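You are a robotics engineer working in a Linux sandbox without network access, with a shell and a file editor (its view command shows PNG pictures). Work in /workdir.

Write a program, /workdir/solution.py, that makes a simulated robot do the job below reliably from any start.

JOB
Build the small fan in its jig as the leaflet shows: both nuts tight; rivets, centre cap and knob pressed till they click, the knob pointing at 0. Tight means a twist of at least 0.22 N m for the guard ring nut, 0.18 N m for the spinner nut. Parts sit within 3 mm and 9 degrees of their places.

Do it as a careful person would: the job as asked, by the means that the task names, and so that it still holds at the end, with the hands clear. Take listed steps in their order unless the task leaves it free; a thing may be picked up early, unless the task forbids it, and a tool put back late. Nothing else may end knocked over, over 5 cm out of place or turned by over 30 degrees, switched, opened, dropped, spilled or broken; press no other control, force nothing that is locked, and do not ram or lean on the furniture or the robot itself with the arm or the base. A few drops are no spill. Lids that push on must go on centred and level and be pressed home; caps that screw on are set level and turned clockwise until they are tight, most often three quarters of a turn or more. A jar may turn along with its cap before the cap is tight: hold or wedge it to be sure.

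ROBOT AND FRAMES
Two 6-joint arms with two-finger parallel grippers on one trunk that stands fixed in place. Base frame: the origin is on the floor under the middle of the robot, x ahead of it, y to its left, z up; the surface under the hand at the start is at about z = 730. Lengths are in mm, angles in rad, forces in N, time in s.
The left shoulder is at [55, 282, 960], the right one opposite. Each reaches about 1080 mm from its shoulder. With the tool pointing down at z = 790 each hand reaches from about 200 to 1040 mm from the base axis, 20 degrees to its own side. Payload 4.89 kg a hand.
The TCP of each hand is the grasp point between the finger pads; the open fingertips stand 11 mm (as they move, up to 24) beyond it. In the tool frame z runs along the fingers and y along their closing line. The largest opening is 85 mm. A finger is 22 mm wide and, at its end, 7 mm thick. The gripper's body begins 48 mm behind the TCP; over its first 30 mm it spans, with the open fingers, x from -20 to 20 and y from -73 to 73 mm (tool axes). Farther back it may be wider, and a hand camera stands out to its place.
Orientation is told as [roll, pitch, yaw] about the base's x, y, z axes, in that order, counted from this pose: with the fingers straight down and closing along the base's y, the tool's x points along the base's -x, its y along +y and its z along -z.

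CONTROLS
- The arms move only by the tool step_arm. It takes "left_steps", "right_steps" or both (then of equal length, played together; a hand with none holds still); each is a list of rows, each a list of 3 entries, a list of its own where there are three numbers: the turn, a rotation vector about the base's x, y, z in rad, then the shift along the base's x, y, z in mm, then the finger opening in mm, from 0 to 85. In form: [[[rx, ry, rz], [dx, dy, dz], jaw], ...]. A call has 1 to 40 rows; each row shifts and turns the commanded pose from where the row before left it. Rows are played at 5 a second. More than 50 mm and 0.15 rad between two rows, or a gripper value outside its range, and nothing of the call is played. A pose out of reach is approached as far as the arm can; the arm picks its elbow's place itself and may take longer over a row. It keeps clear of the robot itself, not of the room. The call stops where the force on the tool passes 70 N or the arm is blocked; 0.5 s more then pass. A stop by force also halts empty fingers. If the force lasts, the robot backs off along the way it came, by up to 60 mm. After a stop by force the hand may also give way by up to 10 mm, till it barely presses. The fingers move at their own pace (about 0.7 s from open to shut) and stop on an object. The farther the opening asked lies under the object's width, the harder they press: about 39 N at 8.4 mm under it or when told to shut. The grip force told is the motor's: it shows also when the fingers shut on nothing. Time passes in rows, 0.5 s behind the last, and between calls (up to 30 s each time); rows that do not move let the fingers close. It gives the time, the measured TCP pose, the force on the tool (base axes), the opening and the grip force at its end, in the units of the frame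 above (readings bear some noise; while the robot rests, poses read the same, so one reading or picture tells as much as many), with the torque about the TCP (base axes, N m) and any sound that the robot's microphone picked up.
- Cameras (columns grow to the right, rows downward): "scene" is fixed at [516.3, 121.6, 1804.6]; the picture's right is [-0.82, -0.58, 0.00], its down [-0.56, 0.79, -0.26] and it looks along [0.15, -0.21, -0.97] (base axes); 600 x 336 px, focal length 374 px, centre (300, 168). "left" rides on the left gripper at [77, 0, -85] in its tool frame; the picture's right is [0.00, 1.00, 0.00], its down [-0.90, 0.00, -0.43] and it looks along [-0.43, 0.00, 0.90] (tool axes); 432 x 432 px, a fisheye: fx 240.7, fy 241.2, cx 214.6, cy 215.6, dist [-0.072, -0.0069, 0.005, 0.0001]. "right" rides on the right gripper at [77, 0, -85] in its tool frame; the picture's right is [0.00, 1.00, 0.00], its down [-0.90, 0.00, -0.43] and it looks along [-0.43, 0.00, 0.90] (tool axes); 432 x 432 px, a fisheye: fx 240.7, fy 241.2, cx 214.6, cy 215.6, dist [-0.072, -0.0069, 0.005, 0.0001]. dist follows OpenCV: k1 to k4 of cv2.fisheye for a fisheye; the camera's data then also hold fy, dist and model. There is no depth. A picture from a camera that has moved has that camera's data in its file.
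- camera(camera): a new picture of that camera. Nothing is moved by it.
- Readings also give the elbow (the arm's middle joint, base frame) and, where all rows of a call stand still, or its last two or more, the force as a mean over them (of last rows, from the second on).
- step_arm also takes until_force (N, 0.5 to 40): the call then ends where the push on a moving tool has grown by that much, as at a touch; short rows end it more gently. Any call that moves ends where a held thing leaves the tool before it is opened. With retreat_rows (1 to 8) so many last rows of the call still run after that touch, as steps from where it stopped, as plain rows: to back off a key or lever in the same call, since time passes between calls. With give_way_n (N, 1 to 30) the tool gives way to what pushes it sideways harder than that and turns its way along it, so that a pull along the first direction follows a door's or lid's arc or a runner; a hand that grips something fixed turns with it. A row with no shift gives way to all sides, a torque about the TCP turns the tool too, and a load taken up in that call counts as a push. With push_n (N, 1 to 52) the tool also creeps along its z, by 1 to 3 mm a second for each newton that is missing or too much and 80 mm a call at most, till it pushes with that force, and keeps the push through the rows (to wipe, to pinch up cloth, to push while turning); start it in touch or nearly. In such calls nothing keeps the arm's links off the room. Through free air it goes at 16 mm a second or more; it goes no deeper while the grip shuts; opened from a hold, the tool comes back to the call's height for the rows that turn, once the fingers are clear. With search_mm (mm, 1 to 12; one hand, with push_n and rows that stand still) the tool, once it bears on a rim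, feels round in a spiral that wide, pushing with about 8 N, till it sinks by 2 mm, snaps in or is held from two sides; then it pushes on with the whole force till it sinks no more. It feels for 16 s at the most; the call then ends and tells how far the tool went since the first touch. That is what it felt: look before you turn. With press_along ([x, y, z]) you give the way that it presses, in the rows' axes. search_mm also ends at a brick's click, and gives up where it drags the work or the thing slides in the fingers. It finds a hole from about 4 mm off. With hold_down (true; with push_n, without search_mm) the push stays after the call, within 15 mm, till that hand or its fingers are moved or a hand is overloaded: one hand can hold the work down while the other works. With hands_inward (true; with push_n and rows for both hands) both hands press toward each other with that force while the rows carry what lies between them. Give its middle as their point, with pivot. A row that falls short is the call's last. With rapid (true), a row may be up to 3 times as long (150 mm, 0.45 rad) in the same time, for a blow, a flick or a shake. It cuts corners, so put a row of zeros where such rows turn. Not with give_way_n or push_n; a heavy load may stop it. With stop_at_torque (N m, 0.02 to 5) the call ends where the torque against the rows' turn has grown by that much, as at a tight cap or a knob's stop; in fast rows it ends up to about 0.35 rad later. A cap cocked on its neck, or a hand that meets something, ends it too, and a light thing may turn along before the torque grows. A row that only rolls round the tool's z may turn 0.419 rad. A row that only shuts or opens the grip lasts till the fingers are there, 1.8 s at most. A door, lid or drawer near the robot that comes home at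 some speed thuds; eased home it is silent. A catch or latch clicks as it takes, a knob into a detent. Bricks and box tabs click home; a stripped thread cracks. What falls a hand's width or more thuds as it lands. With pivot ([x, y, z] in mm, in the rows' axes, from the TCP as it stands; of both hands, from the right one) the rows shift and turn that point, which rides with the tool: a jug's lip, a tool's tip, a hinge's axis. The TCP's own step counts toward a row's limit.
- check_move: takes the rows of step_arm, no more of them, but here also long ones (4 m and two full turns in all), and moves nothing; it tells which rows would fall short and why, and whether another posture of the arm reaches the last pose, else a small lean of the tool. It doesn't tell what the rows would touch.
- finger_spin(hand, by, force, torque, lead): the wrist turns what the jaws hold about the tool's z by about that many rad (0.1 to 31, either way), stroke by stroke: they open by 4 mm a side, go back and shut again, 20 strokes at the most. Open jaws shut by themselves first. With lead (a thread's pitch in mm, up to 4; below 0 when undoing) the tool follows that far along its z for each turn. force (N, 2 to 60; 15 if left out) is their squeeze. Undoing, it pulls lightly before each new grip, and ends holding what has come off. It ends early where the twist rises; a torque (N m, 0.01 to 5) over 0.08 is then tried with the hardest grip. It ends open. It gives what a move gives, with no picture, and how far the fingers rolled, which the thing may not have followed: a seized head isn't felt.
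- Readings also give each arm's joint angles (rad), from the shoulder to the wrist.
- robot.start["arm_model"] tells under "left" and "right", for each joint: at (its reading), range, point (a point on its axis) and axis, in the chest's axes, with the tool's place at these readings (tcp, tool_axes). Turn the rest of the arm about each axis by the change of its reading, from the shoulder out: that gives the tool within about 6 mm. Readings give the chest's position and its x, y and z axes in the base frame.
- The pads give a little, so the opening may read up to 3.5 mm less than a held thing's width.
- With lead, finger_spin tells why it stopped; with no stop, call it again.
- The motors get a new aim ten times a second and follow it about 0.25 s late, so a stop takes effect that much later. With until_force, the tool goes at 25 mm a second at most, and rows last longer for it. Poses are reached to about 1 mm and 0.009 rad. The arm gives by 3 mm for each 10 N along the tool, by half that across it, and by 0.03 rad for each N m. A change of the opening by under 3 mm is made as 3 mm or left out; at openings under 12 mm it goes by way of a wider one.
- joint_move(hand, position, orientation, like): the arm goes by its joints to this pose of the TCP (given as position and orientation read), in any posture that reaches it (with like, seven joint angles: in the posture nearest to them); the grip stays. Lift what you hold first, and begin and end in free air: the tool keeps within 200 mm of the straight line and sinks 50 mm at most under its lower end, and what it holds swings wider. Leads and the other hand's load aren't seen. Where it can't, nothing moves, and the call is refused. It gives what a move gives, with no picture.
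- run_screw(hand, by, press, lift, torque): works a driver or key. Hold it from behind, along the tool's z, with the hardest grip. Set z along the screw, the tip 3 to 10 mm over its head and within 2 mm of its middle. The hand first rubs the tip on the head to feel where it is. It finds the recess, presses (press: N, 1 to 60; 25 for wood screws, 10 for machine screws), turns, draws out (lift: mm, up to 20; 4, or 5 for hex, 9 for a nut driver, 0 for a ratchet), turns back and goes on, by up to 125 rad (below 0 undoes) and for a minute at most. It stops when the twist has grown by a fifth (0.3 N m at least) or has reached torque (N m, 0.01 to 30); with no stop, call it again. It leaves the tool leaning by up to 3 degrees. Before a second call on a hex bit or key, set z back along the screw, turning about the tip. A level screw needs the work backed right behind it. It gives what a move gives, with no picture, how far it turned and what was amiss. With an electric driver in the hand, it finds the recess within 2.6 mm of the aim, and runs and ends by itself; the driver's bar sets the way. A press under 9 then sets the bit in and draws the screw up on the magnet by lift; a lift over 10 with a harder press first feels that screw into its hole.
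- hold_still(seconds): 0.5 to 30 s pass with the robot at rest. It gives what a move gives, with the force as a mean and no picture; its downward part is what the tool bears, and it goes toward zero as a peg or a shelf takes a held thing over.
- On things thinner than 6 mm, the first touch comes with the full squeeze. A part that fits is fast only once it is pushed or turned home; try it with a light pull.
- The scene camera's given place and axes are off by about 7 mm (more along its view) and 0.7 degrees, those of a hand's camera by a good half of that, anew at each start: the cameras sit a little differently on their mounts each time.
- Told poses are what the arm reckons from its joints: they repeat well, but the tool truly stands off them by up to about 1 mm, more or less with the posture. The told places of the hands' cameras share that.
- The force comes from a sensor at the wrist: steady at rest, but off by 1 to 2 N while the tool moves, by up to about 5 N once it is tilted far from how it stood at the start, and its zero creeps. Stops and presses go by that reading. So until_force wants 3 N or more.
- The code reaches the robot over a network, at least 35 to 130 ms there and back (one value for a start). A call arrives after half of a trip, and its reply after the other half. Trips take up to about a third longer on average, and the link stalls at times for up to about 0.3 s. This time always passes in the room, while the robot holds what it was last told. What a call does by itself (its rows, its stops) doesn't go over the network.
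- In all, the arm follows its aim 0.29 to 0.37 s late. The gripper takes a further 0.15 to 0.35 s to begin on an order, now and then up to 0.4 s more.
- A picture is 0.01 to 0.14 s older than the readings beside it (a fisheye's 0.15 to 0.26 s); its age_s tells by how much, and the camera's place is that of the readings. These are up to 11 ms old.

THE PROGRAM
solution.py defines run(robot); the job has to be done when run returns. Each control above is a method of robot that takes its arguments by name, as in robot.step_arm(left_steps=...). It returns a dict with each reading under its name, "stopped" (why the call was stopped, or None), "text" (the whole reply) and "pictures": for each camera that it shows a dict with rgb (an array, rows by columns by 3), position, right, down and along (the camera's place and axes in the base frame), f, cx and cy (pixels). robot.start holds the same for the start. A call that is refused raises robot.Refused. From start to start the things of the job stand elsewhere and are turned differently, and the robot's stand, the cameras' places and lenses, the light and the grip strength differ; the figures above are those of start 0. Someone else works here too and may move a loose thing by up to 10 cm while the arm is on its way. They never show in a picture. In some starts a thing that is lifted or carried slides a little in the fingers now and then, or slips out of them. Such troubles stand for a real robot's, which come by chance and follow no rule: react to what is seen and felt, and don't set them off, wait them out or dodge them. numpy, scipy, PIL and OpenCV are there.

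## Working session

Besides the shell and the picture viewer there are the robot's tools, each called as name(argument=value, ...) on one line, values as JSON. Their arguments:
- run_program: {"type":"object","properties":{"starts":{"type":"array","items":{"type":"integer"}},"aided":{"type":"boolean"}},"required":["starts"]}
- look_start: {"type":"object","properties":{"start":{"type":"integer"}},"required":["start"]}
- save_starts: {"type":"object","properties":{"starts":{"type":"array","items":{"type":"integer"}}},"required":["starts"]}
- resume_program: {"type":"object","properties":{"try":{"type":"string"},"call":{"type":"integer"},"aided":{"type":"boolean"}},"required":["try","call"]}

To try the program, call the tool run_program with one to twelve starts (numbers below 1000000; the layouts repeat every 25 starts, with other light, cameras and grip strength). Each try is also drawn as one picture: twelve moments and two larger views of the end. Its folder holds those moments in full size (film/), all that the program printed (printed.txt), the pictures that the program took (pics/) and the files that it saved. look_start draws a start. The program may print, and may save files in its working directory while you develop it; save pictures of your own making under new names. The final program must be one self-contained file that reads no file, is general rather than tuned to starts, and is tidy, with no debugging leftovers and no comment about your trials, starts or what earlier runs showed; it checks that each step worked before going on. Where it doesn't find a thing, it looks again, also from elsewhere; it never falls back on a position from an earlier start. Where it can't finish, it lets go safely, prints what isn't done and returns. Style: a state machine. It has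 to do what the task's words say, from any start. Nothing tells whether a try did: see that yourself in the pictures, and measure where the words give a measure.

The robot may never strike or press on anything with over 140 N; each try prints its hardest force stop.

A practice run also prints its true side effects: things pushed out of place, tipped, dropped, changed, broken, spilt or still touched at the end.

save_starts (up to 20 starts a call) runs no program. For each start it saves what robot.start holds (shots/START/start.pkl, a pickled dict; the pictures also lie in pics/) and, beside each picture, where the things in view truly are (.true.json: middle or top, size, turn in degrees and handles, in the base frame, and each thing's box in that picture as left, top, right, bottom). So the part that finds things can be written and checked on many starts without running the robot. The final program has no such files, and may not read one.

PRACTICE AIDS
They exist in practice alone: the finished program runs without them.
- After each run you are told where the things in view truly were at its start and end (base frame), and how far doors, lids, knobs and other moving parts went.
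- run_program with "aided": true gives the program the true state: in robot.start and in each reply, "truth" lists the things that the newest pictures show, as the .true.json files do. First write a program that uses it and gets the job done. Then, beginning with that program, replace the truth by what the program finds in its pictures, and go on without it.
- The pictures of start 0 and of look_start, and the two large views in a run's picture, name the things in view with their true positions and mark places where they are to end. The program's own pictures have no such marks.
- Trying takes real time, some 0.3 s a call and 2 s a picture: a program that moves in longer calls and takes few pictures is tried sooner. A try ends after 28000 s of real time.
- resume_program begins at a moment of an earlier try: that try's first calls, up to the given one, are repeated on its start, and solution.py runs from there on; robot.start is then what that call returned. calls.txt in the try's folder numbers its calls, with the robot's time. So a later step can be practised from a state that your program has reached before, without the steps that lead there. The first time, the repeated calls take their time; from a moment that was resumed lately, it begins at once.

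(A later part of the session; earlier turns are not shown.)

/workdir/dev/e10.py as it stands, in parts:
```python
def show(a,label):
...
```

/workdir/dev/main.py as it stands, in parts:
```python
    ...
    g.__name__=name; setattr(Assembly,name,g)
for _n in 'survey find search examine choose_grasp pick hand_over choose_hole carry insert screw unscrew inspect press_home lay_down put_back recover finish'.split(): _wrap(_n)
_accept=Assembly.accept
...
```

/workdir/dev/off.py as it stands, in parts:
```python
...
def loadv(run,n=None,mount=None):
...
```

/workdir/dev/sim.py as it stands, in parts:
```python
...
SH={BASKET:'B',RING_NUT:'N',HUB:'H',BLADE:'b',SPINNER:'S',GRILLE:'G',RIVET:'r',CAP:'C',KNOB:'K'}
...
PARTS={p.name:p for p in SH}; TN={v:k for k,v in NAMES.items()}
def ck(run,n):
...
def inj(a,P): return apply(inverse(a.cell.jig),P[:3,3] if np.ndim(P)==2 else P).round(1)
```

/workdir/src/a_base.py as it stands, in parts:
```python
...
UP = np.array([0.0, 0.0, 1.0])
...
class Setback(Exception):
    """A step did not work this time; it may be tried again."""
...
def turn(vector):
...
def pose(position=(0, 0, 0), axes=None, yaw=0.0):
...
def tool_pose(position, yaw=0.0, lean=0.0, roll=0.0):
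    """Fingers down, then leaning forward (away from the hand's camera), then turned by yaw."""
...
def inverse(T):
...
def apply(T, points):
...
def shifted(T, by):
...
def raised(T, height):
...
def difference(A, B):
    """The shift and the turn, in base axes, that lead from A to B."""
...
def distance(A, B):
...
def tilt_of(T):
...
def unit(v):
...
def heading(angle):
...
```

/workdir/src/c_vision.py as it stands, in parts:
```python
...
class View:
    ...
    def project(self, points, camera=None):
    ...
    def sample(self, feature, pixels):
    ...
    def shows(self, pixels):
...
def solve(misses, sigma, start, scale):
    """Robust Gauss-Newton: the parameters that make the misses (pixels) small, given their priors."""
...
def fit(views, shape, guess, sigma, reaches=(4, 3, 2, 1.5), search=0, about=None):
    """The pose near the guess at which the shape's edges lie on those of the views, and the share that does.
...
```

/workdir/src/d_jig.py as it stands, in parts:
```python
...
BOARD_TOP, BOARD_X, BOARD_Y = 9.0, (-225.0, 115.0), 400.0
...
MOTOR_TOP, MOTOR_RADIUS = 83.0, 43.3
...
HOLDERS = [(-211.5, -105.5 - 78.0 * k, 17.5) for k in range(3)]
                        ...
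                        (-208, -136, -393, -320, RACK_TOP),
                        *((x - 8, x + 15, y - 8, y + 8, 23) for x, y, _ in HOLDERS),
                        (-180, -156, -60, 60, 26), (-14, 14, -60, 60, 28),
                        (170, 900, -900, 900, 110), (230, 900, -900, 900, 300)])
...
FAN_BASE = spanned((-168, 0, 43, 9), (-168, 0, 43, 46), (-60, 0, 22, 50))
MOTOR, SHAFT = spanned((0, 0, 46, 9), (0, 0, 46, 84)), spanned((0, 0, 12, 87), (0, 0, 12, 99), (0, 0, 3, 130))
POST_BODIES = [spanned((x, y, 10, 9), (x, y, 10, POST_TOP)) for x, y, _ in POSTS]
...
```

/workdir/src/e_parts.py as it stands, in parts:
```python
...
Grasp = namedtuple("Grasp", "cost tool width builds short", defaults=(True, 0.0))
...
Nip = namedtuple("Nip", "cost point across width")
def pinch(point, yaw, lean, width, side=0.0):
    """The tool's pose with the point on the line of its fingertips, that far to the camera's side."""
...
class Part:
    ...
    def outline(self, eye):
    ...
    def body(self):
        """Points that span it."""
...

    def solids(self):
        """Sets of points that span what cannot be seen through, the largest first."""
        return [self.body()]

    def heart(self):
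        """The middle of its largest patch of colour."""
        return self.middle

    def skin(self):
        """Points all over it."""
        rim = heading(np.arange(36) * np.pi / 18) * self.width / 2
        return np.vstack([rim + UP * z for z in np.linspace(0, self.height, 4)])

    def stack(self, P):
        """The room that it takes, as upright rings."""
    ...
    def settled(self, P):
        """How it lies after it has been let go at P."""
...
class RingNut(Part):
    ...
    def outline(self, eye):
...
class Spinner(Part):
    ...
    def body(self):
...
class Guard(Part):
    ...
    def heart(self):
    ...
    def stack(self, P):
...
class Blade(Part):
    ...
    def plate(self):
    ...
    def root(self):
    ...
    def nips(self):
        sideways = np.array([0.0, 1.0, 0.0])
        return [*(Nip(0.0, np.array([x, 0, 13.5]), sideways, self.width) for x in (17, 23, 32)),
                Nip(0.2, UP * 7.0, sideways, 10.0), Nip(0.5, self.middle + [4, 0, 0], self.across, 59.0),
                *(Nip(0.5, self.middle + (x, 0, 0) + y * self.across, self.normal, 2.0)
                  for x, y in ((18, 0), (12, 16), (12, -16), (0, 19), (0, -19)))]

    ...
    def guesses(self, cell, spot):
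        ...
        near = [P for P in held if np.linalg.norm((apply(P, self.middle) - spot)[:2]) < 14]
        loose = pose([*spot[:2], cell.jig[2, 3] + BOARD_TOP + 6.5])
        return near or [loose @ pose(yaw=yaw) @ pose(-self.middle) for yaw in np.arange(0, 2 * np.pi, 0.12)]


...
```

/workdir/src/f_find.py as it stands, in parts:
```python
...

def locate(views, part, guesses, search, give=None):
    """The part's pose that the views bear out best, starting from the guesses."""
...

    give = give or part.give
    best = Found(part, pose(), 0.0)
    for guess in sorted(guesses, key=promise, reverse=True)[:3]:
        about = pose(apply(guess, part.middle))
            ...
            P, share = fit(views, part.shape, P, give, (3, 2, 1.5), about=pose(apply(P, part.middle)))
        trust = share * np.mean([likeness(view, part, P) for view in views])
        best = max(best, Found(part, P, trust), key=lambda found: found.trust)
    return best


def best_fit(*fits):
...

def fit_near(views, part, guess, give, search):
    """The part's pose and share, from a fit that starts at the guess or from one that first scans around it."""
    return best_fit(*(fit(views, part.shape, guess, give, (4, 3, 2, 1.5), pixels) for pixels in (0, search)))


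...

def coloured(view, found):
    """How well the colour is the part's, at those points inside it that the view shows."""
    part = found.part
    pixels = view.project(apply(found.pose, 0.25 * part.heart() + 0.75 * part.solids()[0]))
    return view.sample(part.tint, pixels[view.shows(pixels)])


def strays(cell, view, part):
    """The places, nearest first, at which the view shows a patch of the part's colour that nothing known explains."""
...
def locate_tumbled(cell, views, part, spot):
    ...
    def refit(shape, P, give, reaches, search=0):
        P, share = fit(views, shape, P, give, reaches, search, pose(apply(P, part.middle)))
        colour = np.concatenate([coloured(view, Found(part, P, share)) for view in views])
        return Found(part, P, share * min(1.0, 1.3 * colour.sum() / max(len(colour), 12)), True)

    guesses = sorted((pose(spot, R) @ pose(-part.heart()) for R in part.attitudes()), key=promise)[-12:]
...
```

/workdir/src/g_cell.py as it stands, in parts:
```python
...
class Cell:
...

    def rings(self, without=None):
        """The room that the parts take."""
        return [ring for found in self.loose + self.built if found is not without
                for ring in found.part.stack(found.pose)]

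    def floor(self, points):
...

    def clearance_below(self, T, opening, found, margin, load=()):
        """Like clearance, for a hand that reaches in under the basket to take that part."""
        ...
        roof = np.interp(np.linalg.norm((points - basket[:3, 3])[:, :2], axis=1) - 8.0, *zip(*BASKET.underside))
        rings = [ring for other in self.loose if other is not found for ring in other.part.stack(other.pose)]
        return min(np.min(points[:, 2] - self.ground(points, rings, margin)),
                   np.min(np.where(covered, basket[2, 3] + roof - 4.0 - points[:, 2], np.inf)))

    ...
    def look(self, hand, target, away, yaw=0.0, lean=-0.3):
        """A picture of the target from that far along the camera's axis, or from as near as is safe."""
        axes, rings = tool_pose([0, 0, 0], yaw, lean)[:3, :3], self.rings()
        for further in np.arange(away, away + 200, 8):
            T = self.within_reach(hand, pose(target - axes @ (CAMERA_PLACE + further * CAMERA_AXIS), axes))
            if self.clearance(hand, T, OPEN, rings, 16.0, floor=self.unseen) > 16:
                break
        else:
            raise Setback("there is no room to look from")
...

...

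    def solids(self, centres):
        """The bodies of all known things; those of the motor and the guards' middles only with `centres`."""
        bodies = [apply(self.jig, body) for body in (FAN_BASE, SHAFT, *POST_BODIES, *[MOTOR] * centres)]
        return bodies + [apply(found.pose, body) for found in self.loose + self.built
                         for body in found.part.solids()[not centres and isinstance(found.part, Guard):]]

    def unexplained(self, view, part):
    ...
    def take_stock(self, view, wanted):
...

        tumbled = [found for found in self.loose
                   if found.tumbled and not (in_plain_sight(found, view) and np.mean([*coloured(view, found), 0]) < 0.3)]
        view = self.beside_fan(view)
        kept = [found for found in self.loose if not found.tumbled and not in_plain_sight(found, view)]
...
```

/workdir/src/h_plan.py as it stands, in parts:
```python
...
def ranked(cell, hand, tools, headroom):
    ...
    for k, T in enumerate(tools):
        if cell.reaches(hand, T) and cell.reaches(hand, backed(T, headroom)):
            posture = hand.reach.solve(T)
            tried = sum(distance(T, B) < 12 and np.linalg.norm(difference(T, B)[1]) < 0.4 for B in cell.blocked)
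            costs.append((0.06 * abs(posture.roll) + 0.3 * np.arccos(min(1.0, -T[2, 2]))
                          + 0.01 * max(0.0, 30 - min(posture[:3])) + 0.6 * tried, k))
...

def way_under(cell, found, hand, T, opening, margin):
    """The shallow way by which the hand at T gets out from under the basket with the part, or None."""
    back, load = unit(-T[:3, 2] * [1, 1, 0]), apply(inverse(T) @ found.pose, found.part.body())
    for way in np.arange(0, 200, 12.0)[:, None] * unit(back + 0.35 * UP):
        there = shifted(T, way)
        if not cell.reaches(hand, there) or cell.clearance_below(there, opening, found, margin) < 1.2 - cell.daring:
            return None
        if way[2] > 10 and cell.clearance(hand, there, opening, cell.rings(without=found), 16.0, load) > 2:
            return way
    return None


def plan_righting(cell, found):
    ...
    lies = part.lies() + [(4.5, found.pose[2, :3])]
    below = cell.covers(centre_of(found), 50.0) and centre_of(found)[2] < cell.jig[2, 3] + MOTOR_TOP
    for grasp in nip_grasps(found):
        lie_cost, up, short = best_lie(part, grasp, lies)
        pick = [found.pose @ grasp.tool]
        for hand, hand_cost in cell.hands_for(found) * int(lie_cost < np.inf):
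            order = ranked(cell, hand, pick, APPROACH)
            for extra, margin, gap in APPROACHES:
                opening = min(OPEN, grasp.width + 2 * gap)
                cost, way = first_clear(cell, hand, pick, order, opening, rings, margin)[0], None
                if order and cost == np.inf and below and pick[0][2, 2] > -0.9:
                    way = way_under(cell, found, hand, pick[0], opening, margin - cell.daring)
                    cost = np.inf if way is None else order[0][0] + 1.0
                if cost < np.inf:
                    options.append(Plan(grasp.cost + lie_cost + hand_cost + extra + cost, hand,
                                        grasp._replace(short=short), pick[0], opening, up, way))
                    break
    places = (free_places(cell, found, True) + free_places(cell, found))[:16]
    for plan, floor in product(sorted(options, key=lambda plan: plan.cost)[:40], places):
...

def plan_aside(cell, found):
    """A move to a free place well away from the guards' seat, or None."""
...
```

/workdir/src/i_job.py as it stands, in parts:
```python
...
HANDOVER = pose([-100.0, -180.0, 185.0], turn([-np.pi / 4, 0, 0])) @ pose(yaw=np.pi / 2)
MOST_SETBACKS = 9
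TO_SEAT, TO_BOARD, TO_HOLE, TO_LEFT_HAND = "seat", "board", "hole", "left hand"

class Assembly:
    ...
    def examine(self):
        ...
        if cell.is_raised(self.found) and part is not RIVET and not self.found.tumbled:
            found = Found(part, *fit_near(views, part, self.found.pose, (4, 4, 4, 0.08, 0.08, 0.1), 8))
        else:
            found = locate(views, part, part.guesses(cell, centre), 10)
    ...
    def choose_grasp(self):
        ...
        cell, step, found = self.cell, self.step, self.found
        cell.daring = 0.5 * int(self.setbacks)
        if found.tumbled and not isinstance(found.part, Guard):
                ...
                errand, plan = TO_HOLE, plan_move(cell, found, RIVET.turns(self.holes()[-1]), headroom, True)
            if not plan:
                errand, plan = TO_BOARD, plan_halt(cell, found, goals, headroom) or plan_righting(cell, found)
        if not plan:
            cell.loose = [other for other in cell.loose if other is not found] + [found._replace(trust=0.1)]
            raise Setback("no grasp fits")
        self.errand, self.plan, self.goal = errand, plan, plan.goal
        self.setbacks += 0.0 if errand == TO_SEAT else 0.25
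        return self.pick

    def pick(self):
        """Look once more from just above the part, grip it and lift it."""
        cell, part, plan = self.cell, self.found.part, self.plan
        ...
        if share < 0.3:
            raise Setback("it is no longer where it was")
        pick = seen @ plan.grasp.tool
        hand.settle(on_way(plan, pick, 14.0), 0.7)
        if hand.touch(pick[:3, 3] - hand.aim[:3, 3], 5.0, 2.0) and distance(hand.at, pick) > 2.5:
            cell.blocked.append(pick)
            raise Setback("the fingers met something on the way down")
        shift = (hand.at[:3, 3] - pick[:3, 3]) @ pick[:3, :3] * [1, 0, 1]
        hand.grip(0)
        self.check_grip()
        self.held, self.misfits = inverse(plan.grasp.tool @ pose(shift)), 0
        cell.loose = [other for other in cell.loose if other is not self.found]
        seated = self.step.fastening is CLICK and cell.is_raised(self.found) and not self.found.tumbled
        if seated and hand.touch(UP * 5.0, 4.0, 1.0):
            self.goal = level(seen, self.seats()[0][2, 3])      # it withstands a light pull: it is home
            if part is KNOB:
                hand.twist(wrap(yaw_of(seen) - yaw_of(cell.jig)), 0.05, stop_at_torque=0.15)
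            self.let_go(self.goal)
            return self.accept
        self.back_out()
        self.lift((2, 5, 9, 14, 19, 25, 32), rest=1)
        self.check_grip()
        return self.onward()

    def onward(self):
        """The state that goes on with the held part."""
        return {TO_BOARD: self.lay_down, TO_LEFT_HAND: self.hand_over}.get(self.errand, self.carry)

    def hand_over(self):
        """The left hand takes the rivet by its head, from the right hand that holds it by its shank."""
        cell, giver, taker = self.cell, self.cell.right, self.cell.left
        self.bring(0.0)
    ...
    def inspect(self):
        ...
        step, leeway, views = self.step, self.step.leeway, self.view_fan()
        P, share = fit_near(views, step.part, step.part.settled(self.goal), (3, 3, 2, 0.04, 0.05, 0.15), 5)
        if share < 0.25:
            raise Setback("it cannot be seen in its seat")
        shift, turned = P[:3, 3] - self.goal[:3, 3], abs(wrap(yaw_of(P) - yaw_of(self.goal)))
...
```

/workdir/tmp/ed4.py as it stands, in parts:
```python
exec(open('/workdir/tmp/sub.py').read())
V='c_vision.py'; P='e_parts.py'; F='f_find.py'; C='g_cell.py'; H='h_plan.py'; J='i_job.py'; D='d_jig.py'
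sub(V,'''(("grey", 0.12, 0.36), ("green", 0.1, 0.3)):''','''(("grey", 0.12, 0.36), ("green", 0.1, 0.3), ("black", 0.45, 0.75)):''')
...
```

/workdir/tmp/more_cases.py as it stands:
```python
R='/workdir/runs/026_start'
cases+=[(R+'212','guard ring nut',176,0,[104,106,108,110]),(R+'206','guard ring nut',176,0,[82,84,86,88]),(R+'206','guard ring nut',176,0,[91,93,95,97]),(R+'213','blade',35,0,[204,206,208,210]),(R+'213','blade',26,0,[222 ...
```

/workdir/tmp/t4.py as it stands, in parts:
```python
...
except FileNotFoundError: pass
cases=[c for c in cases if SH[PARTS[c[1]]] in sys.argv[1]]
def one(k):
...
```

View /workdir/tmp/m.png

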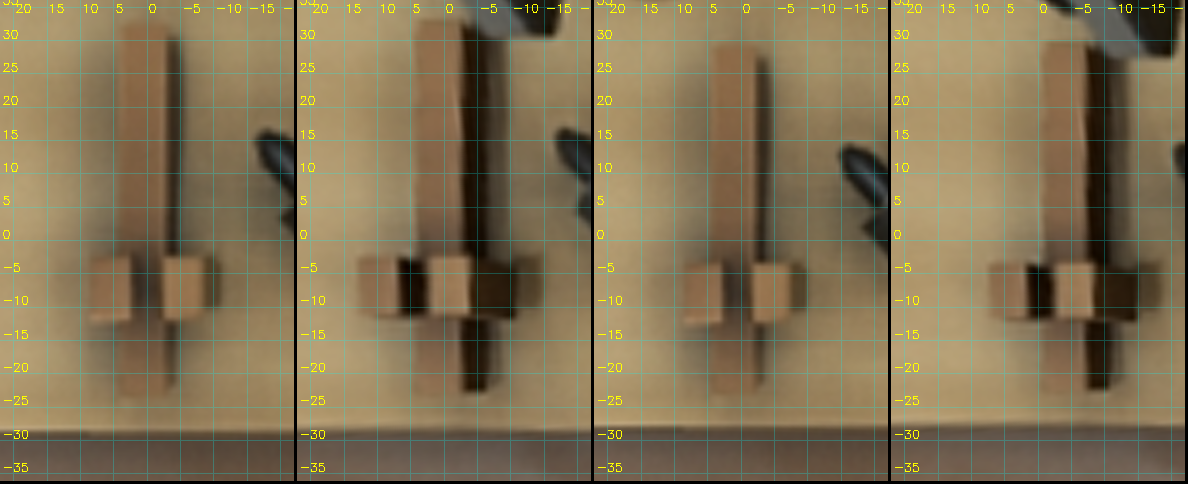

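```bash
cd /workdir && cat > tmp/d4.py <<'E'
exec(open('/workdir/dev/sim.py').read())
for run,n,ns in (('026_start206',270,[264,266,268,270]),('026_start213',186,[180,182,184,186])):
    a=ck(run,n); V=[loadv('/workdir/runs/'+run,k) for k in ns]; P=a.found.pose
    print('was',Rotation.from_matrix(P[:3,:3]).as_euler('xyz').round(3),inj(a,P))
    for k in range(3): P,sh=fit(V,BLADE.any_outline,P,(3,3,3,.2,.2,.2),(3,2,1.5),0,pose(apply(P,BLADE.middle)))
    print(sh,Rotation.from_matrix(P[:3,:3]).as_euler('xyz').round(3),inj(a,P),np.degrees(tilt_of(P)),(apply(P,BLADE.body())[:,2]-a.cell.jig[2,3]-9).round(1))
E
python3 tmp/d4.py; python3 - <<'E'
s=open('/workdir/tmp/t4.py').read()
s=s.replace("cases=[c for c in cases if SH[PARTS[c[1]]] in sys.argv[1]]","cases=[c for c in cases if SH[PARTS[c[1]]] in sys.argv[1] and re.search(sys.argv[2] if len(sys.argv)>2 and sys.argv[2]!='all' else '.',c[0])]")
open('/workdir/tmp/t4.py','w').write(s)
E
python3 tmp/t4.py Nb 026
```

```text
was [-0.17  0.02 -0.36] [-186.7 -151.2    9.5]
0.645045045045045 [-0.21  0.03 -0.35] [-186.7 -151.2   10.1] 11.896088885217203 [ 3.3  2.6  2.1  1.7  1.5  1.9  2.7  3.4  4.2  5.1  5.9  6.3  6.4  6.3  6.1  2.2 16.4  0.2 14.4  2.  16.2 -0.  14.2  0.9 15.   0.  14.2]
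was [-0.18  0.02  0.02] [-159.4 -194.5   10.3]
0.6350626118067979 [-0.21  0.02  0.02] [-159.4 -194.3   10.3] 12.09959477241118 [ 3.8  3.3  2.8  2.5  2.5  2.9  3.6  4.3  5.1  5.9  6.6  6.9  6.9  6.7  6.5  2.4 16.5  0.3 14.5  2.2 16.4  0.1 14.3  1.3 15.4  0.4 14.6]
BAD 212/104 N t176: !0.00 t0 e80 | 0.40 t6 e1 u0.00 spot 6
 206/82 N t176: T0.53 t6 e1 | 0.53 t6 e1 u0.01 spot 12
 206/91 N t176: T0.51 t5 e1 | 0.51 t5 e1 u0.01 spot 16
BAD 213/204 b t35: !0.09 t0 e98 | !0.17 t90 e19 u0.09 spot 3
 213/222 b t26: T0.67 t24 e0 | 0.67 t24 e0 u0.08 spot 4
 213/180 b t13: 0.79 t10 e1 | 0.64 t12 e1 u0.74 spot 11
BAD 206/264 b t7: !0.00 t0 e835 | !0.00 t180 e12 u0.00 spot 0
7 cases; bad 3 other bad 2
```

```bash
cd /workdir && cp -r src tmp/src_v5 && cat > tmp/ed5.py <<'E'
exec(open('/workdir/tmp/sub.py').read())
# jig: holders
sub('d_jig.py','''                        *((x - 8, x + 15, y - 8, y + 8, 23) for x, y, _ in HOLDERS),
''','''                        *((x - 8, x + 50, y - 4, y + 5, z) for x, y, z in HOLDERS),
                        *((x + 3, x + 15, y - 8, y + 9, 24) for x, y, _ in HOLDERS),
''')
# blade
sub('e_parts.py','''    def skin(self):
        rim = np.vstack([(17, -6, 2.8), self.plate(), (17, 6, 6.2)])
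''','''    def solids(self):
        return [self.plate(), self.root()]

    def skin(self):
        rim = np.vstack([(17, -6, 2.8), self.plate(), (17, 6, 6.2)])
''')
sub('e_parts.py','''        sideways = np.array([0.0, 1.0, 0.0])
        return [*(Nip(0.0, np.array([x, 0, 13.5]), sideways, self.width) for x in (17, 23, 32)),
                Nip(0.2, UP * 7.0, sideways, 10.0), Nip(0.5, self.middle + [4, 0, 0], self.across, 59.0),
''','''        lines = [(1.5 * abs(roll), turn([roll, 0, 0])[:, 1]) for roll in (0.0, 0.3, -0.3, 0.55, -0.55)]
        return [*(Nip(cost, np.array([x, 0, 13.5]), line, self.width) for cost, line in lines for x in (12, 21, 32)),
                *(Nip(cost + 0.2, UP * 7.0, line, 10.0) for cost, line in lines[:3]),
                Nip(0.5, self.middle + [4, 0, 0], self.across, 59.0),
''')
sub('e_parts.py','''        loose = pose([*spot[:2], cell.jig[2, 3] + BOARD_TOP + 6.5])
        return near or [loose @ pose(yaw=yaw) @ pose(-self.middle) for yaw in np.arange(0, 2 * np.pi, 0.12)]
''','''        middle, lying = [*spot[:2], cell.jig[2, 3] + BOARD_TOP + 4.3], pose(axes=turn([-0.22, 0.025, 0]))
        return near or [pose(middle, yaw=yaw) @ lying @ pose(-self.middle) for yaw in np.arange(0, 2 * np.pi, 0.12)]
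''')
# locate: the fit that explains most
sub('f_find.py','''    give = give or part.give
    best = Found(part, pose(), 0.0)
    for guess''','''    def explains(found):
        points = sum(len(edge.points) for view in views
                     for edge in part.outline(apply(inverse(found.pose), view.eye)))
        return (found.trust - 0.3) * points

    give, fits = part.give, []
    for guess''')
sub('f_find.py','def locate(views, part, guesses, search, give=None):','def locate(views, part, guesses, search):')
sub('f_find.py','''        trust = share * np.mean([likeness(view, part, P) for view in views])
        best = max(best, Found(part, P, trust), key=lambda found: found.trust)
    return best
''','''        fits.append(Found(part, P, share * np.mean([likeness(view, part, P) for view in views])))
    return max(fits, key=explains, default=Found(part, pose(), 0.0))
''')
sub('f_find.py','''def fit_near(views, part, guess, give, search):
    """The part's pose and share, from a fit that starts at the guess or from one that first scans around it."""
    return best_fit(*(fit(views, part.shape, guess, give, (4, 3, 2, 1.5), pixels) for pixels in (0, search)))
''','''def colouring(views, part, P):
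    """How well the colour is the part's (0 to 1), at those points inside it that the views show."""
    inside, colours = apply(P, 0.25 * part.heart() + 0.75 * part.solids()[0]), []
    for view in views:
        pixels = view.project(inside)
        colours += [*view.sample(part.tint, pixels[view.shows(pixels)])]
    return sum(colours) / max(len(colours), 10)


def judged(views, part, P, share, tumbled=False):
    """The part at that pose, trusted by the share of its edges that is borne out and by its colour."""
    return Found(part, P, share * min(1.15, 1.4 * colouring(views, part, P)), tumbled)


def fit_near(views, part, guess, give, search):
    """The part as found by a fit that starts at the guess, or by one that first scans around it."""
    return judged(views, part, *best_fit(*(fit(views, part.shape, guess, give, (4, 3, 2, 1.5), pixels)
                                           for pixels in (0, search))))
''')
sub('f_find.py','''def coloured(view, found):
    """How well the colour is the part's, at those points inside it that the view shows."""
    part = found.part
    pixels = view.project(apply(found.pose, 0.25 * part.heart() + 0.75 * part.solids()[0]))
    return view.sample(part.tint, pixels[view.shows(pixels)])


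''','')
sub('f_find.py','''        P, share = fit(views, shape, P, give, reaches, search, pose(apply(P, part.middle)))
        colour = np.concatenate([coloured(view, Found(part, P, share)) for view in views])
        return Found(part, P, share * min(1.0, 1.3 * colour.sum() / max(len(colour), 12)), True)
''','''        return judged(views, part, *fit(views, shape, P, give, reaches, search, pose(apply(P, part.middle))), True)
''')
sub('g_cell.py','''        tumbled = [found for found in self.loose
                   if found.tumbled and not (in_plain_sight(found, view) and np.mean([*coloured(view, found), 0]) < 0.3)]
''','''        tumbled = [found for found in self.loose if found.tumbled
                   and not (in_plain_sight(found, view) and colouring([view], found.part, found.pose) < 0.3)]
''')
sub('i_job.py','''            found = Found(part, *fit_near(views, part, self.found.pose, (4, 4, 4, 0.08, 0.08, 0.1), 8))
''','''            found = fit_near(views, part, self.found.pose, (4, 4, 4, 0.08, 0.08, 0.1), 8)
''')
sub('i_job.py','''        P, share = fit_near(views, step.part, step.part.settled(self.goal), (3, 3, 2, 0.04, 0.05, 0.15), 5)
        if share < 0.25:
''','''        _, P, trust, _ = fit_near(views, step.part, step.part.settled(self.goal), (3, 3, 2, 0.04, 0.05, 0.15), 5)
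        if trust < 0.25:
''')
# masks
sub('g_cell.py','''    def solids(self, centres):
        """The bodies of all known things; those of the motor and the guards' middles only with `centres`."""
        bodies = [apply(self.jig, body) for body in (FAN_BASE, SHAFT, *POST_BODIES, *[MOTOR] * centres)]
        return bodies + [apply(found.pose, body) for found in self.loose + self.built
                         for body in found.part.solids()[not centres and isinstance(found.part, Guard):]]
''','''    def solids(self, with_motor):
        """The bodies of all known things; those of the motor and the basket's plate only if asked for."""
        bodies = [apply(self.jig, body) for body in (FAN_BASE, SHAFT, *POST_BODIES, *[MOTOR] * with_motor)]
        return bodies + [apply(found.pose, body) for found in self.loose + self.built
                         for body in found.part.solids()[not with_motor and found.part is BASKET:]]
''')
# look
sub('g_cell.py','''        axes, rings = tool_pose([0, 0, 0], yaw, lean)[:3, :3], self.rings()
        for further in np.arange(away, away + 200, 8):
            T = self.within_reach(hand, pose(target - axes @ (CAMERA_PLACE + further * CAMERA_AXIS), axes))
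            if self.clearance(hand, T, OPEN, rings, 16.0, floor=self.unseen) > 16:
                break
''','''        def aimed(further, more_lean):
            T = tool_pose(target, yaw, lean + more_lean) @ pose(-CAMERA_PLACE - further * CAMERA_AXIS)
            reached = self.within_reach(hand, T)
            return distance(T, reached) + 90 * more_lean, reached

        rings = self.rings()
        for further in np.arange(away, away + 200, 8):
            _, T = min((aimed(further, more) for more in (0.0, 0.15, 0.3, 0.45)), key=lambda option: option[0])
            if all(self.clearance(hand, T, opening, rings, 16.0, floor=self.unseen) > 16
                   for opening in (OPEN, hand.width)):
                break
''')
# blocked picks
sub('h_plan.py','''        if cell.reaches(hand, T) and cell.reaches(hand, backed(T, headroom)):
            posture = hand.reach.solve(T)
            tried = sum(distance(T, B) < 12 and np.linalg.norm(difference(T, B)[1]) < 0.4 for B in cell.blocked)
            costs''','''        tried = sum(distance(T, B) < 8 and np.linalg.norm(difference(T, B)[1]) < 0.3 for B in cell.blocked)
        if tried < 2 and cell.reaches(hand, T) and cell.reaches(hand, backed(T, headroom)):
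            posture = hand.reach.solve(T)
            costs''')
sub('i_job.py','''        hand.grip(0)
        self.check_grip()
        self.held, self.misfits''','''        hand.grip(0)
        cell.blocked += [pick] * (not self.holding())
        self.check_grip()
        self.held, self.misfits''')
sub('i_job.py','MOST_SETBACKS = 9','MOST_SETBACKS = 14')
sub('i_job.py','cell.daring = 0.5 * int(self.setbacks)','cell.daring = min(3.0, 0.4 * int(self.setbacks))')
E
python3 tmp/ed5.py && sed -i "s/(R+'206','blade',13,0,/(R+'206','blade',13,-21,/" tmp/more_cases.py && ./build.sh && python3 tmp/t4.py BNHbSCK; cat tmp/bench.py | head -40
```

```text
built 2423 lines
BAD 106/206 S t34: T!0.68 t8 e6 | !0.68 t8 e6 u0.28 spot 5
BAD 109/93 b t140: T!0.56 t117 e18 | !0.56 t117 e18 u0.41 spot 43
BAD 109/117 b t140: T!0.72 t153 e2 | !0.72 t153 e2 u0.40 spot 16
BAD 109/198 K t180: T!0.87 t168 e2 | !0.87 t168 e2 u0.31 spot 2
BAD 109/238 S t30: T!0.83 t21 e4 | !0.83 t21 e4 u0.49 spot 13
 110/84 b t13: 0.86 t11 e2 | !0.52 t153 e17 u0.86 spot 23
 110/111 b t13: 0.85 t11 e2 | !0.50 t153 e17 u0.85 spot 22
BAD 134/81 B t26: !0.13 t3 e29 | !0.18 t33 e33 u0.13 spot 20
BAD 213/204 b t35: !0.09 t14 e99 | !0.22 t90 e19 u0.09 spot 3
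57 cases; bad 7 other bad 9
"""bench.py part-key run-glob : recall and false finds of things_in over saved views (steep ones)"""
exec(open('/workdir/dev/sim.py').read())
import os
from multiprocessing import Pool
parts=[p for p in SH if SH[p] in sys.argv[1]]; last=int(sys.argv[3]) if len(sys.argv)>3 else 9999
def one(d):
    run=os.path.basename(d); cks=sorted(int(f[-8:-4]) for f in glob.glob(d+'/ck*.pkl')); rows=[]
    if not cks: return rows
    for f in sorted(glob.glob(d+'/v*.pkl')):
        n=int(f[-8:-4])
        if n<25 or n>last: continue
        v=loadv(f)
        if v.opening<80: continue
        a=ck(run,max([c for c in cks if c<n] or [cks[0]])); cell=a.cell; w=cell.beside_fan(v)
        for part in parts:
            if part not in a.wanted(): continue
            T=[np.array(t['centre'],float) for t in v.truth if t['name']==TN[part]]
            F=[x for x in things_in(cell,w,[part])]
            for c in T:
                if c[2]>775 or -unit(c-v.eye)[2]<0.8 or np.linalg.norm(c-v.eye)>340: continue
                ring=c+heading(np.arange(8)*np.pi/4)*min(part.radius,40)
                if not w.shows(w.project(ring)).all(): continue
                tr=max([x.trust for x in F if np.linalg.norm(ctr(part,x.pose)-c)<9] or [0]); rows.append((SH[part],'T',run[4:],n,round(float(tr),2)))
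            for x in F:
                if x.trust>0.25 and all(np.linalg.norm(ctr(part,x.pose)-c)>=9 for c in T):
                    near=min(v.truth,key=lambda t:np.linalg.norm(np.array(t['centre'])-centre_of(x)))
                    dd=np.linalg.norm(np.array(near['centre'])-centre_of(x))
                    rows.append((SH[part],'F',run[4:],n,round(float(x.trust),2),near['name'] if dd<30 else inj(a,centre_of(x))[:2].round().tolist()))
    return rows
with Pool(2) as p: R=[r for rows in p.map(one,sorted(glob.glob('/workdir/runs/'+sys.argv[2]))) for r in rows]
for part in parts:
    T=[r for r in R if r[0]==SH[part] and r[1]=='T']; F=[r for r in R if r[0]==SH[part] and r[1]=='F']
    tr=np.array([r[4] for r in T]); print(part.name,len(T),'found %.2f'%(tr>0.4).mean(),'weak %.2f'%(tr>0.15).mean(),'false>0.4',sum(r[4]>0.4 for r in F),'false>.25',len(F))
    print('  missed',[r[2:] for r in T if r[4]<=0.4][:14]); print('  false',sorted([r[2:] for r in F],key=lambda r:-r[2])[:8])
```

```bash
cd /workdir && cat > tmp/ed6.py <<'E'
exec(open('/workdir/tmp/sub.py').read())
sub('h_plan.py','''    below = cell.covers(centre_of(found), 50.0) and centre_of(found)[2] < cell.jig[2, 3] + MOTOR_TOP
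    for grasp in nip_grasps(found):
        lie_cost, up, short = best_lie(part, grasp, lies)
        pick = [found.pose @ grasp.tool]
        for hand, hand_cost in cell.hands_for(found) * int(lie_cost < np.inf):
            order = ranked(cell, hand, pick, APPROACH)
            for extra, margin, gap in APPROACHES:
                opening = min(OPEN, grasp.width + 2 * gap)
                cost, way = first_clear(cell, hand, pick, order, opening, rings, margin)[0], None
                if order and cost == np.inf and below and pick[0][2, 2] > -0.9:
                    way = way_under(cell, found, hand, pick[0], opening, margin - cell.daring)
                    cost = np.inf if way is None else order[0][0] + 1.0
                if cost < np.inf:
                    options.append(Plan(grasp.cost + lie_cost + hand_cost + extra + cost, hand,
                                        grasp._replace(short=short), pick[0], opening, up, way))
                    break
''','''    for grasp in nip_grasps(found):
        lie_cost, up, short = best_lie(part, grasp, lies)
        pick = found.pose @ grasp.tool
        for hand, hand_cost in cell.hands_for(found) * int(lie_cost < np.inf):
            for extra, margin, gap in APPROACHES:
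                opening = min(OPEN, grasp.width + 2 * gap)
                cost, way = way_in(cell, found, hand, pick, opening, rings, margin)
                if cost < np.inf:
                    options.append(Plan(grasp.cost + lie_cost + hand_cost + extra + cost, hand,
                                        grasp._replace(short=short), pick, opening, up, way))
                    break
''')
sub('h_plan.py','''def way_under(cell, found, hand, T, opening, margin):
    """The shallow way by which the hand at T gets out from under the basket with the part, or None."""
    back, load = unit(-T[:3, 2] * [1, 1, 0]), apply(inverse(T) @ found.pose, found.part.body())
    for way in np.arange(0, 200, 12.0)[:, None] * unit(back + 0.35 * UP):
        there = shifted(T, way)
        if not cell.reaches(hand, there) or cell.clearance_below(there, opening, found, margin) < 1.2 - cell.daring:
            return None
        if way[2] > 10 and cell.clearance(hand, there, opening, cell.rings(without=found), 16.0, load) > 2:
            return way
    return None
''','''def way_in(cell, found, hand, T, opening, rings, margin):
    """What it costs the hand to get to the part at T, and its shallow way out if that is under the basket."""
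    order = ranked(cell, hand, [T], APPROACH)
    cost = first_clear(cell, hand, [T], order, opening, rings, margin)[0]
    if cost < np.inf or not order or not cell.is_below(found) or T[2, 2] < -0.9:
        return cost, None
    back, load = unit(-T[:3, 2] * [1, 1, 0]), apply(inverse(T) @ found.pose, found.part.body())
    for way in np.arange(0, 200, 12.0)[:, None] * unit(back + 0.35 * UP):
        there = shifted(T, way)
        if (cell.clearance_below(there, opening, found, margin - cell.daring) < 1.2 - cell.daring
                or not cell.reaches(hand, there)):
            break
        if way[2] > 10 and cell.clearance(hand, there, opening, rings, 16.0, load) > 2:
            return order[0][0] + 1.0, way
    return np.inf, None
''')
sub('h_plan.py','''def plan_aside(cell, found):''','''def drag_shifts(cell, found):
    """The level shifts for which the part has room, each with its cost: how much stands around it then."""
    centre, skin, rings = centre_of(found), apply(found.pose, found.part.skin()), cell.rings(without=found)
    around = np.vstack([heading(np.arange(12) * np.pi / 6) * radius for radius in (20, 35, 50, 70)])
    beside = cell.rings(without=found, built=not cell.is_below(found))

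    def sunk(shift):
        return np.max(cell.ground(skin + shift, beside) - skin[:, 2])

    options = []
    for way, length in product(heading(np.arange(16) * np.pi / 8), (15.0, 30.0, 50.0, 70.0)):
        end = centre + way * length
        if (all(sunk(way * part) < max(0.0, sunk(0.0)) + 2 + 0.2 * part for part in np.arange(5, length + 1, 5))
                and apply(inverse(cell.jig), end)[0] > BOARD_X[0]):
            crowding = np.mean(np.clip(cell.ground(end + around, rings) - end[2], 0, 60))
            options.append((0.1 * crowding + 0.004 * length, way * length))
    return sorted(options, key=lambda option: option[0])


def drag_tools(found):
    """The tool's poses in which its shut fingertips bear on the part from above, each with its cost."""
    centre, skin, tip = centre_of(found), apply(found.pose, found.part.skin()), fingertip(0)
    cells = np.round(skin[:, :2] / 12)
    tops = [max(skin[np.all(cells == key, 1)], key=lambda point: point[2]) for key in np.unique(cells, axis=0)]
    for top, yaw, lean in product(tops, np.arange(16) * np.pi / 8, (0.0, 0.35, -0.35, -0.7, -0.9, -1.1)):
        T = pinch(top + 0.15 * (centre - top) * [1, 1, 0], yaw, lean, 0, 9.0 * np.sign(lean))
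        x, y, z = apply(inverse(T), np.vstack([skin, skin - UP * 10])).T
        if not np.any((np.abs(x) < 11.5) & (z < tip - 2.5) & (np.abs(y) < 8 + 0.4 * (tip - z))):
            yield 0.01 * np.linalg.norm(top - centre), T


def plan_drag(cell, found):
    """A way to press on the part and draw it to where there is more room for a grasp, or None."""
    rings, shifts, best = cell.rings(without=found), drag_shifts(cell, found), Plan(np.inf, *[None] * 5)
    for (tool_cost, T), hand in product(drag_tools(found), (cell.left, cell.right)[:2 * bool(shifts)]):
        cost, way = way_in(cell, found, hand, T, 0.0, rings, 1.5)
        for shift_cost, shift in shifts:
            if tool_cost + cost + shift_cost >= best.cost:
                break
            path = [shifted(T, shift * share) for share in (1.0, 0.75, 0.5, 0.25)]
            if all(cell.reaches(hand, there) and 1.2 - cell.daring < (
                    cell.clearance(hand, there, 0, rings, 1.5) if way is None
                    else cell.clearance_below(there, 0, found, 1.5)) for there in path):
                grasp = Grasp(0.0, inverse(found.pose) @ T, 0.0, False)
                best = Plan(tool_cost + cost + shift_cost, hand, grasp, T, 0.0, shifted(found.pose, shift), way)
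    return best if best.hand else None


def plan_aside(cell, found):''')
sub('g_cell.py','''    def rings(self, without=None):
        """The room that the parts take."""
        return [ring for found in self.loose + self.built if found is not without
                for ring in found.part.stack(found.pose)]
''','''    def rings(self, without=None, built=True):
        """The room that the parts take."""
        return [ring for found in self.loose + self.built * built if found is not without
                for ring in found.part.stack(found.pose)]
''')
sub('g_cell.py','''    def clearance_below(self''','''    def is_below(self, found):
        """Whether the part lies under the basket, or close to that."""
        return self.covers(centre_of(found), 50.0) and centre_of(found)[2] < self.jig[2, 3] + MOTOR_TOP

    def clearance_below(self''')
sub('g_cell.py','''        rings = [ring for other in self.loose if other is not found for ring in other.part.stack(other.pose)]
        return min(np.min(points[:, 2] - self.ground(points, rings, margin)),
''','''        return min(np.min(points[:, 2] - self.ground(points, self.rings(without=found, built=False), margin)),
''')
sub('i_job.py','''TO_SEAT, TO_BOARD, TO_HOLE, TO_LEFT_HAND = "seat", "board", "hole", "left hand"''','''TO_SEAT, TO_BOARD, TO_HOLE, TO_LEFT_HAND, INTO_THE_OPEN = "seat", "board", "hole", "left hand", "open"''')
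sub('i_job.py','''        if not plan:
            cell.loose = [other for other in cell.loose if other is not found] + [found._replace(trust=0.1)]
            raise Setback("no grasp fits")
        self.errand, self.plan, self.goal = errand, plan, plan.goal
        self.setbacks += 0.0 if errand == TO_SEAT else 0.25
        return self.pick

    def pick(self):
        """Look once more from just above the part, grip it and lift it."""
        cell, part, plan = self.cell, self.found.part, self.plan
''','''        if not plan and not isinstance(found.part, Guard):
            errand, plan = INTO_THE_OPEN, plan_drag(cell, found)
        if not plan:
            cell.loose = [other for other in cell.loose if other is not found] + [found._replace(trust=0.1)]
            raise Setback("no grasp fits")
        self.errand, self.plan, self.goal = errand, plan, plan.goal
        self.setbacks += {TO_SEAT: 0.0, INTO_THE_OPEN: 1.0}.get(errand, 0.25)
        return self.drag if errand == INTO_THE_OPEN else self.pick

    def close_in(self):
        """Bring the hand close to the part, and look once more: returns the part's pose."""
        cell, part, plan = self.cell, self.found.part, self.plan
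''')
sub('i_job.py','''            raise Setback("it is no longer where it was")
        pick = seen @ plan.grasp.tool
        hand.settle(on_way(plan, pick, 14.0), 0.7)
''','''            raise Setback("it is no longer where it was")
        hand.settle(on_way(plan, seen @ plan.grasp.tool, 14.0), 0.7)
        return seen

    def drag(self):
        """Press the shut fingertips on a part that no grasp fits, and draw it into the open."""
        cell, plan, hand = self.cell, self.plan, self.plan.hand
        top = self.close_in() @ plan.grasp.tool
        cell.blocked.append(top)
        if not (hand.touch(top[:3, 3] - hand.aim[:3, 3], 4.0) or hand.touch(-UP * 6.0, 4.0, 1.5)):
            raise Setback("the fingertips did not meet it")
        start, end = hand.aim, shifted(hand.aim, difference(self.found.pose, plan.goal)[0])
        hand.play([start] * 3 + hand.line(end, 3.0), push_n=4.0, press_along=[0, 0, -1])
        hand.aim = hand.at
        hand.move(raised(hand.aim, 6.0), 2.0)
        if self.way_out is not None:
            hand.move(raised(start, 5.0), 8.0)
        self.back_out()
        self.lift()
        cell.loose = [other for other in cell.loose if other is not self.found]
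        self.found = self.found._replace(pose=plan.goal, tumbled=self.found.part is not RIVET)
        cell.loose.append(self.found)
        return self.examine

    def pick(self):
        """Grip the part and lift it."""
        cell, part, plan, hand = self.cell, self.found.part, self.plan, self.plan.hand
        seen = self.close_in()
        pick = seen @ plan.grasp.tool
''')
E
python3 tmp/ed6.py && sed -i 's/choose_grasp pick hand_over/choose_grasp drag pick hand_over/' dev/main.py && ./build.sh && cat > tmp/d1.py <<'E'
exec(open('/workdir/dev/sim.py').read())
def desc(a,p): return None if not p else '%s c%.2f w%.0f/%.0f lean %.0f at %s goal %s way %s'%(p.hand.name,p.cost,p.grasp.width,p.opening,np.degrees(np.arccos(-p.pick[2,2])),inj(a,apply(p.pick,UP*23)).round(),inj(a,apply(p.goal,f.part.middle)).round(),None if p.way is None else p.way.round())
for run,n in (('026_start213',228),('026_start210',110)):
    a=ck(run,n); cell=a.cell; f=a.found; cell.loose=[x for x in cell.loose if not coincide(x,f)]+[f]
    t=time.time(); print(run,inj(a,centre_of(f)),'right',desc(a,plan_righting(cell,f)),'%.0fs'%(time.time()-t))
    t=time.time(); print('  drag',desc(a,plan_drag(cell,f)),'%.0fs'%(time.time()-t),len(drag_shifts(cell,f)),len(list(drag_tools(f))))
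E
python3 tmp/d1.py
```

```text
built 2502 lines
026_start213 [ 51.8 -19.6  94.8] right right c2.25 w3/7 lean 8 at [ 37. -21. 101.] goal [ 42. 166.  18.] way None 1s
  drag left c1.10 w0/0 lean 20 at [ 66. -25. 100.] goal [ 41. -30.  95.] way None 2s 3 2251
026_start210 [-117.9   68.2   16.3] right None 6s
  drag right c0.64 w0/0 lean 20 at [-128.   67.   27.] goal [-153.  104.   16.] way None 2s 18 961
```

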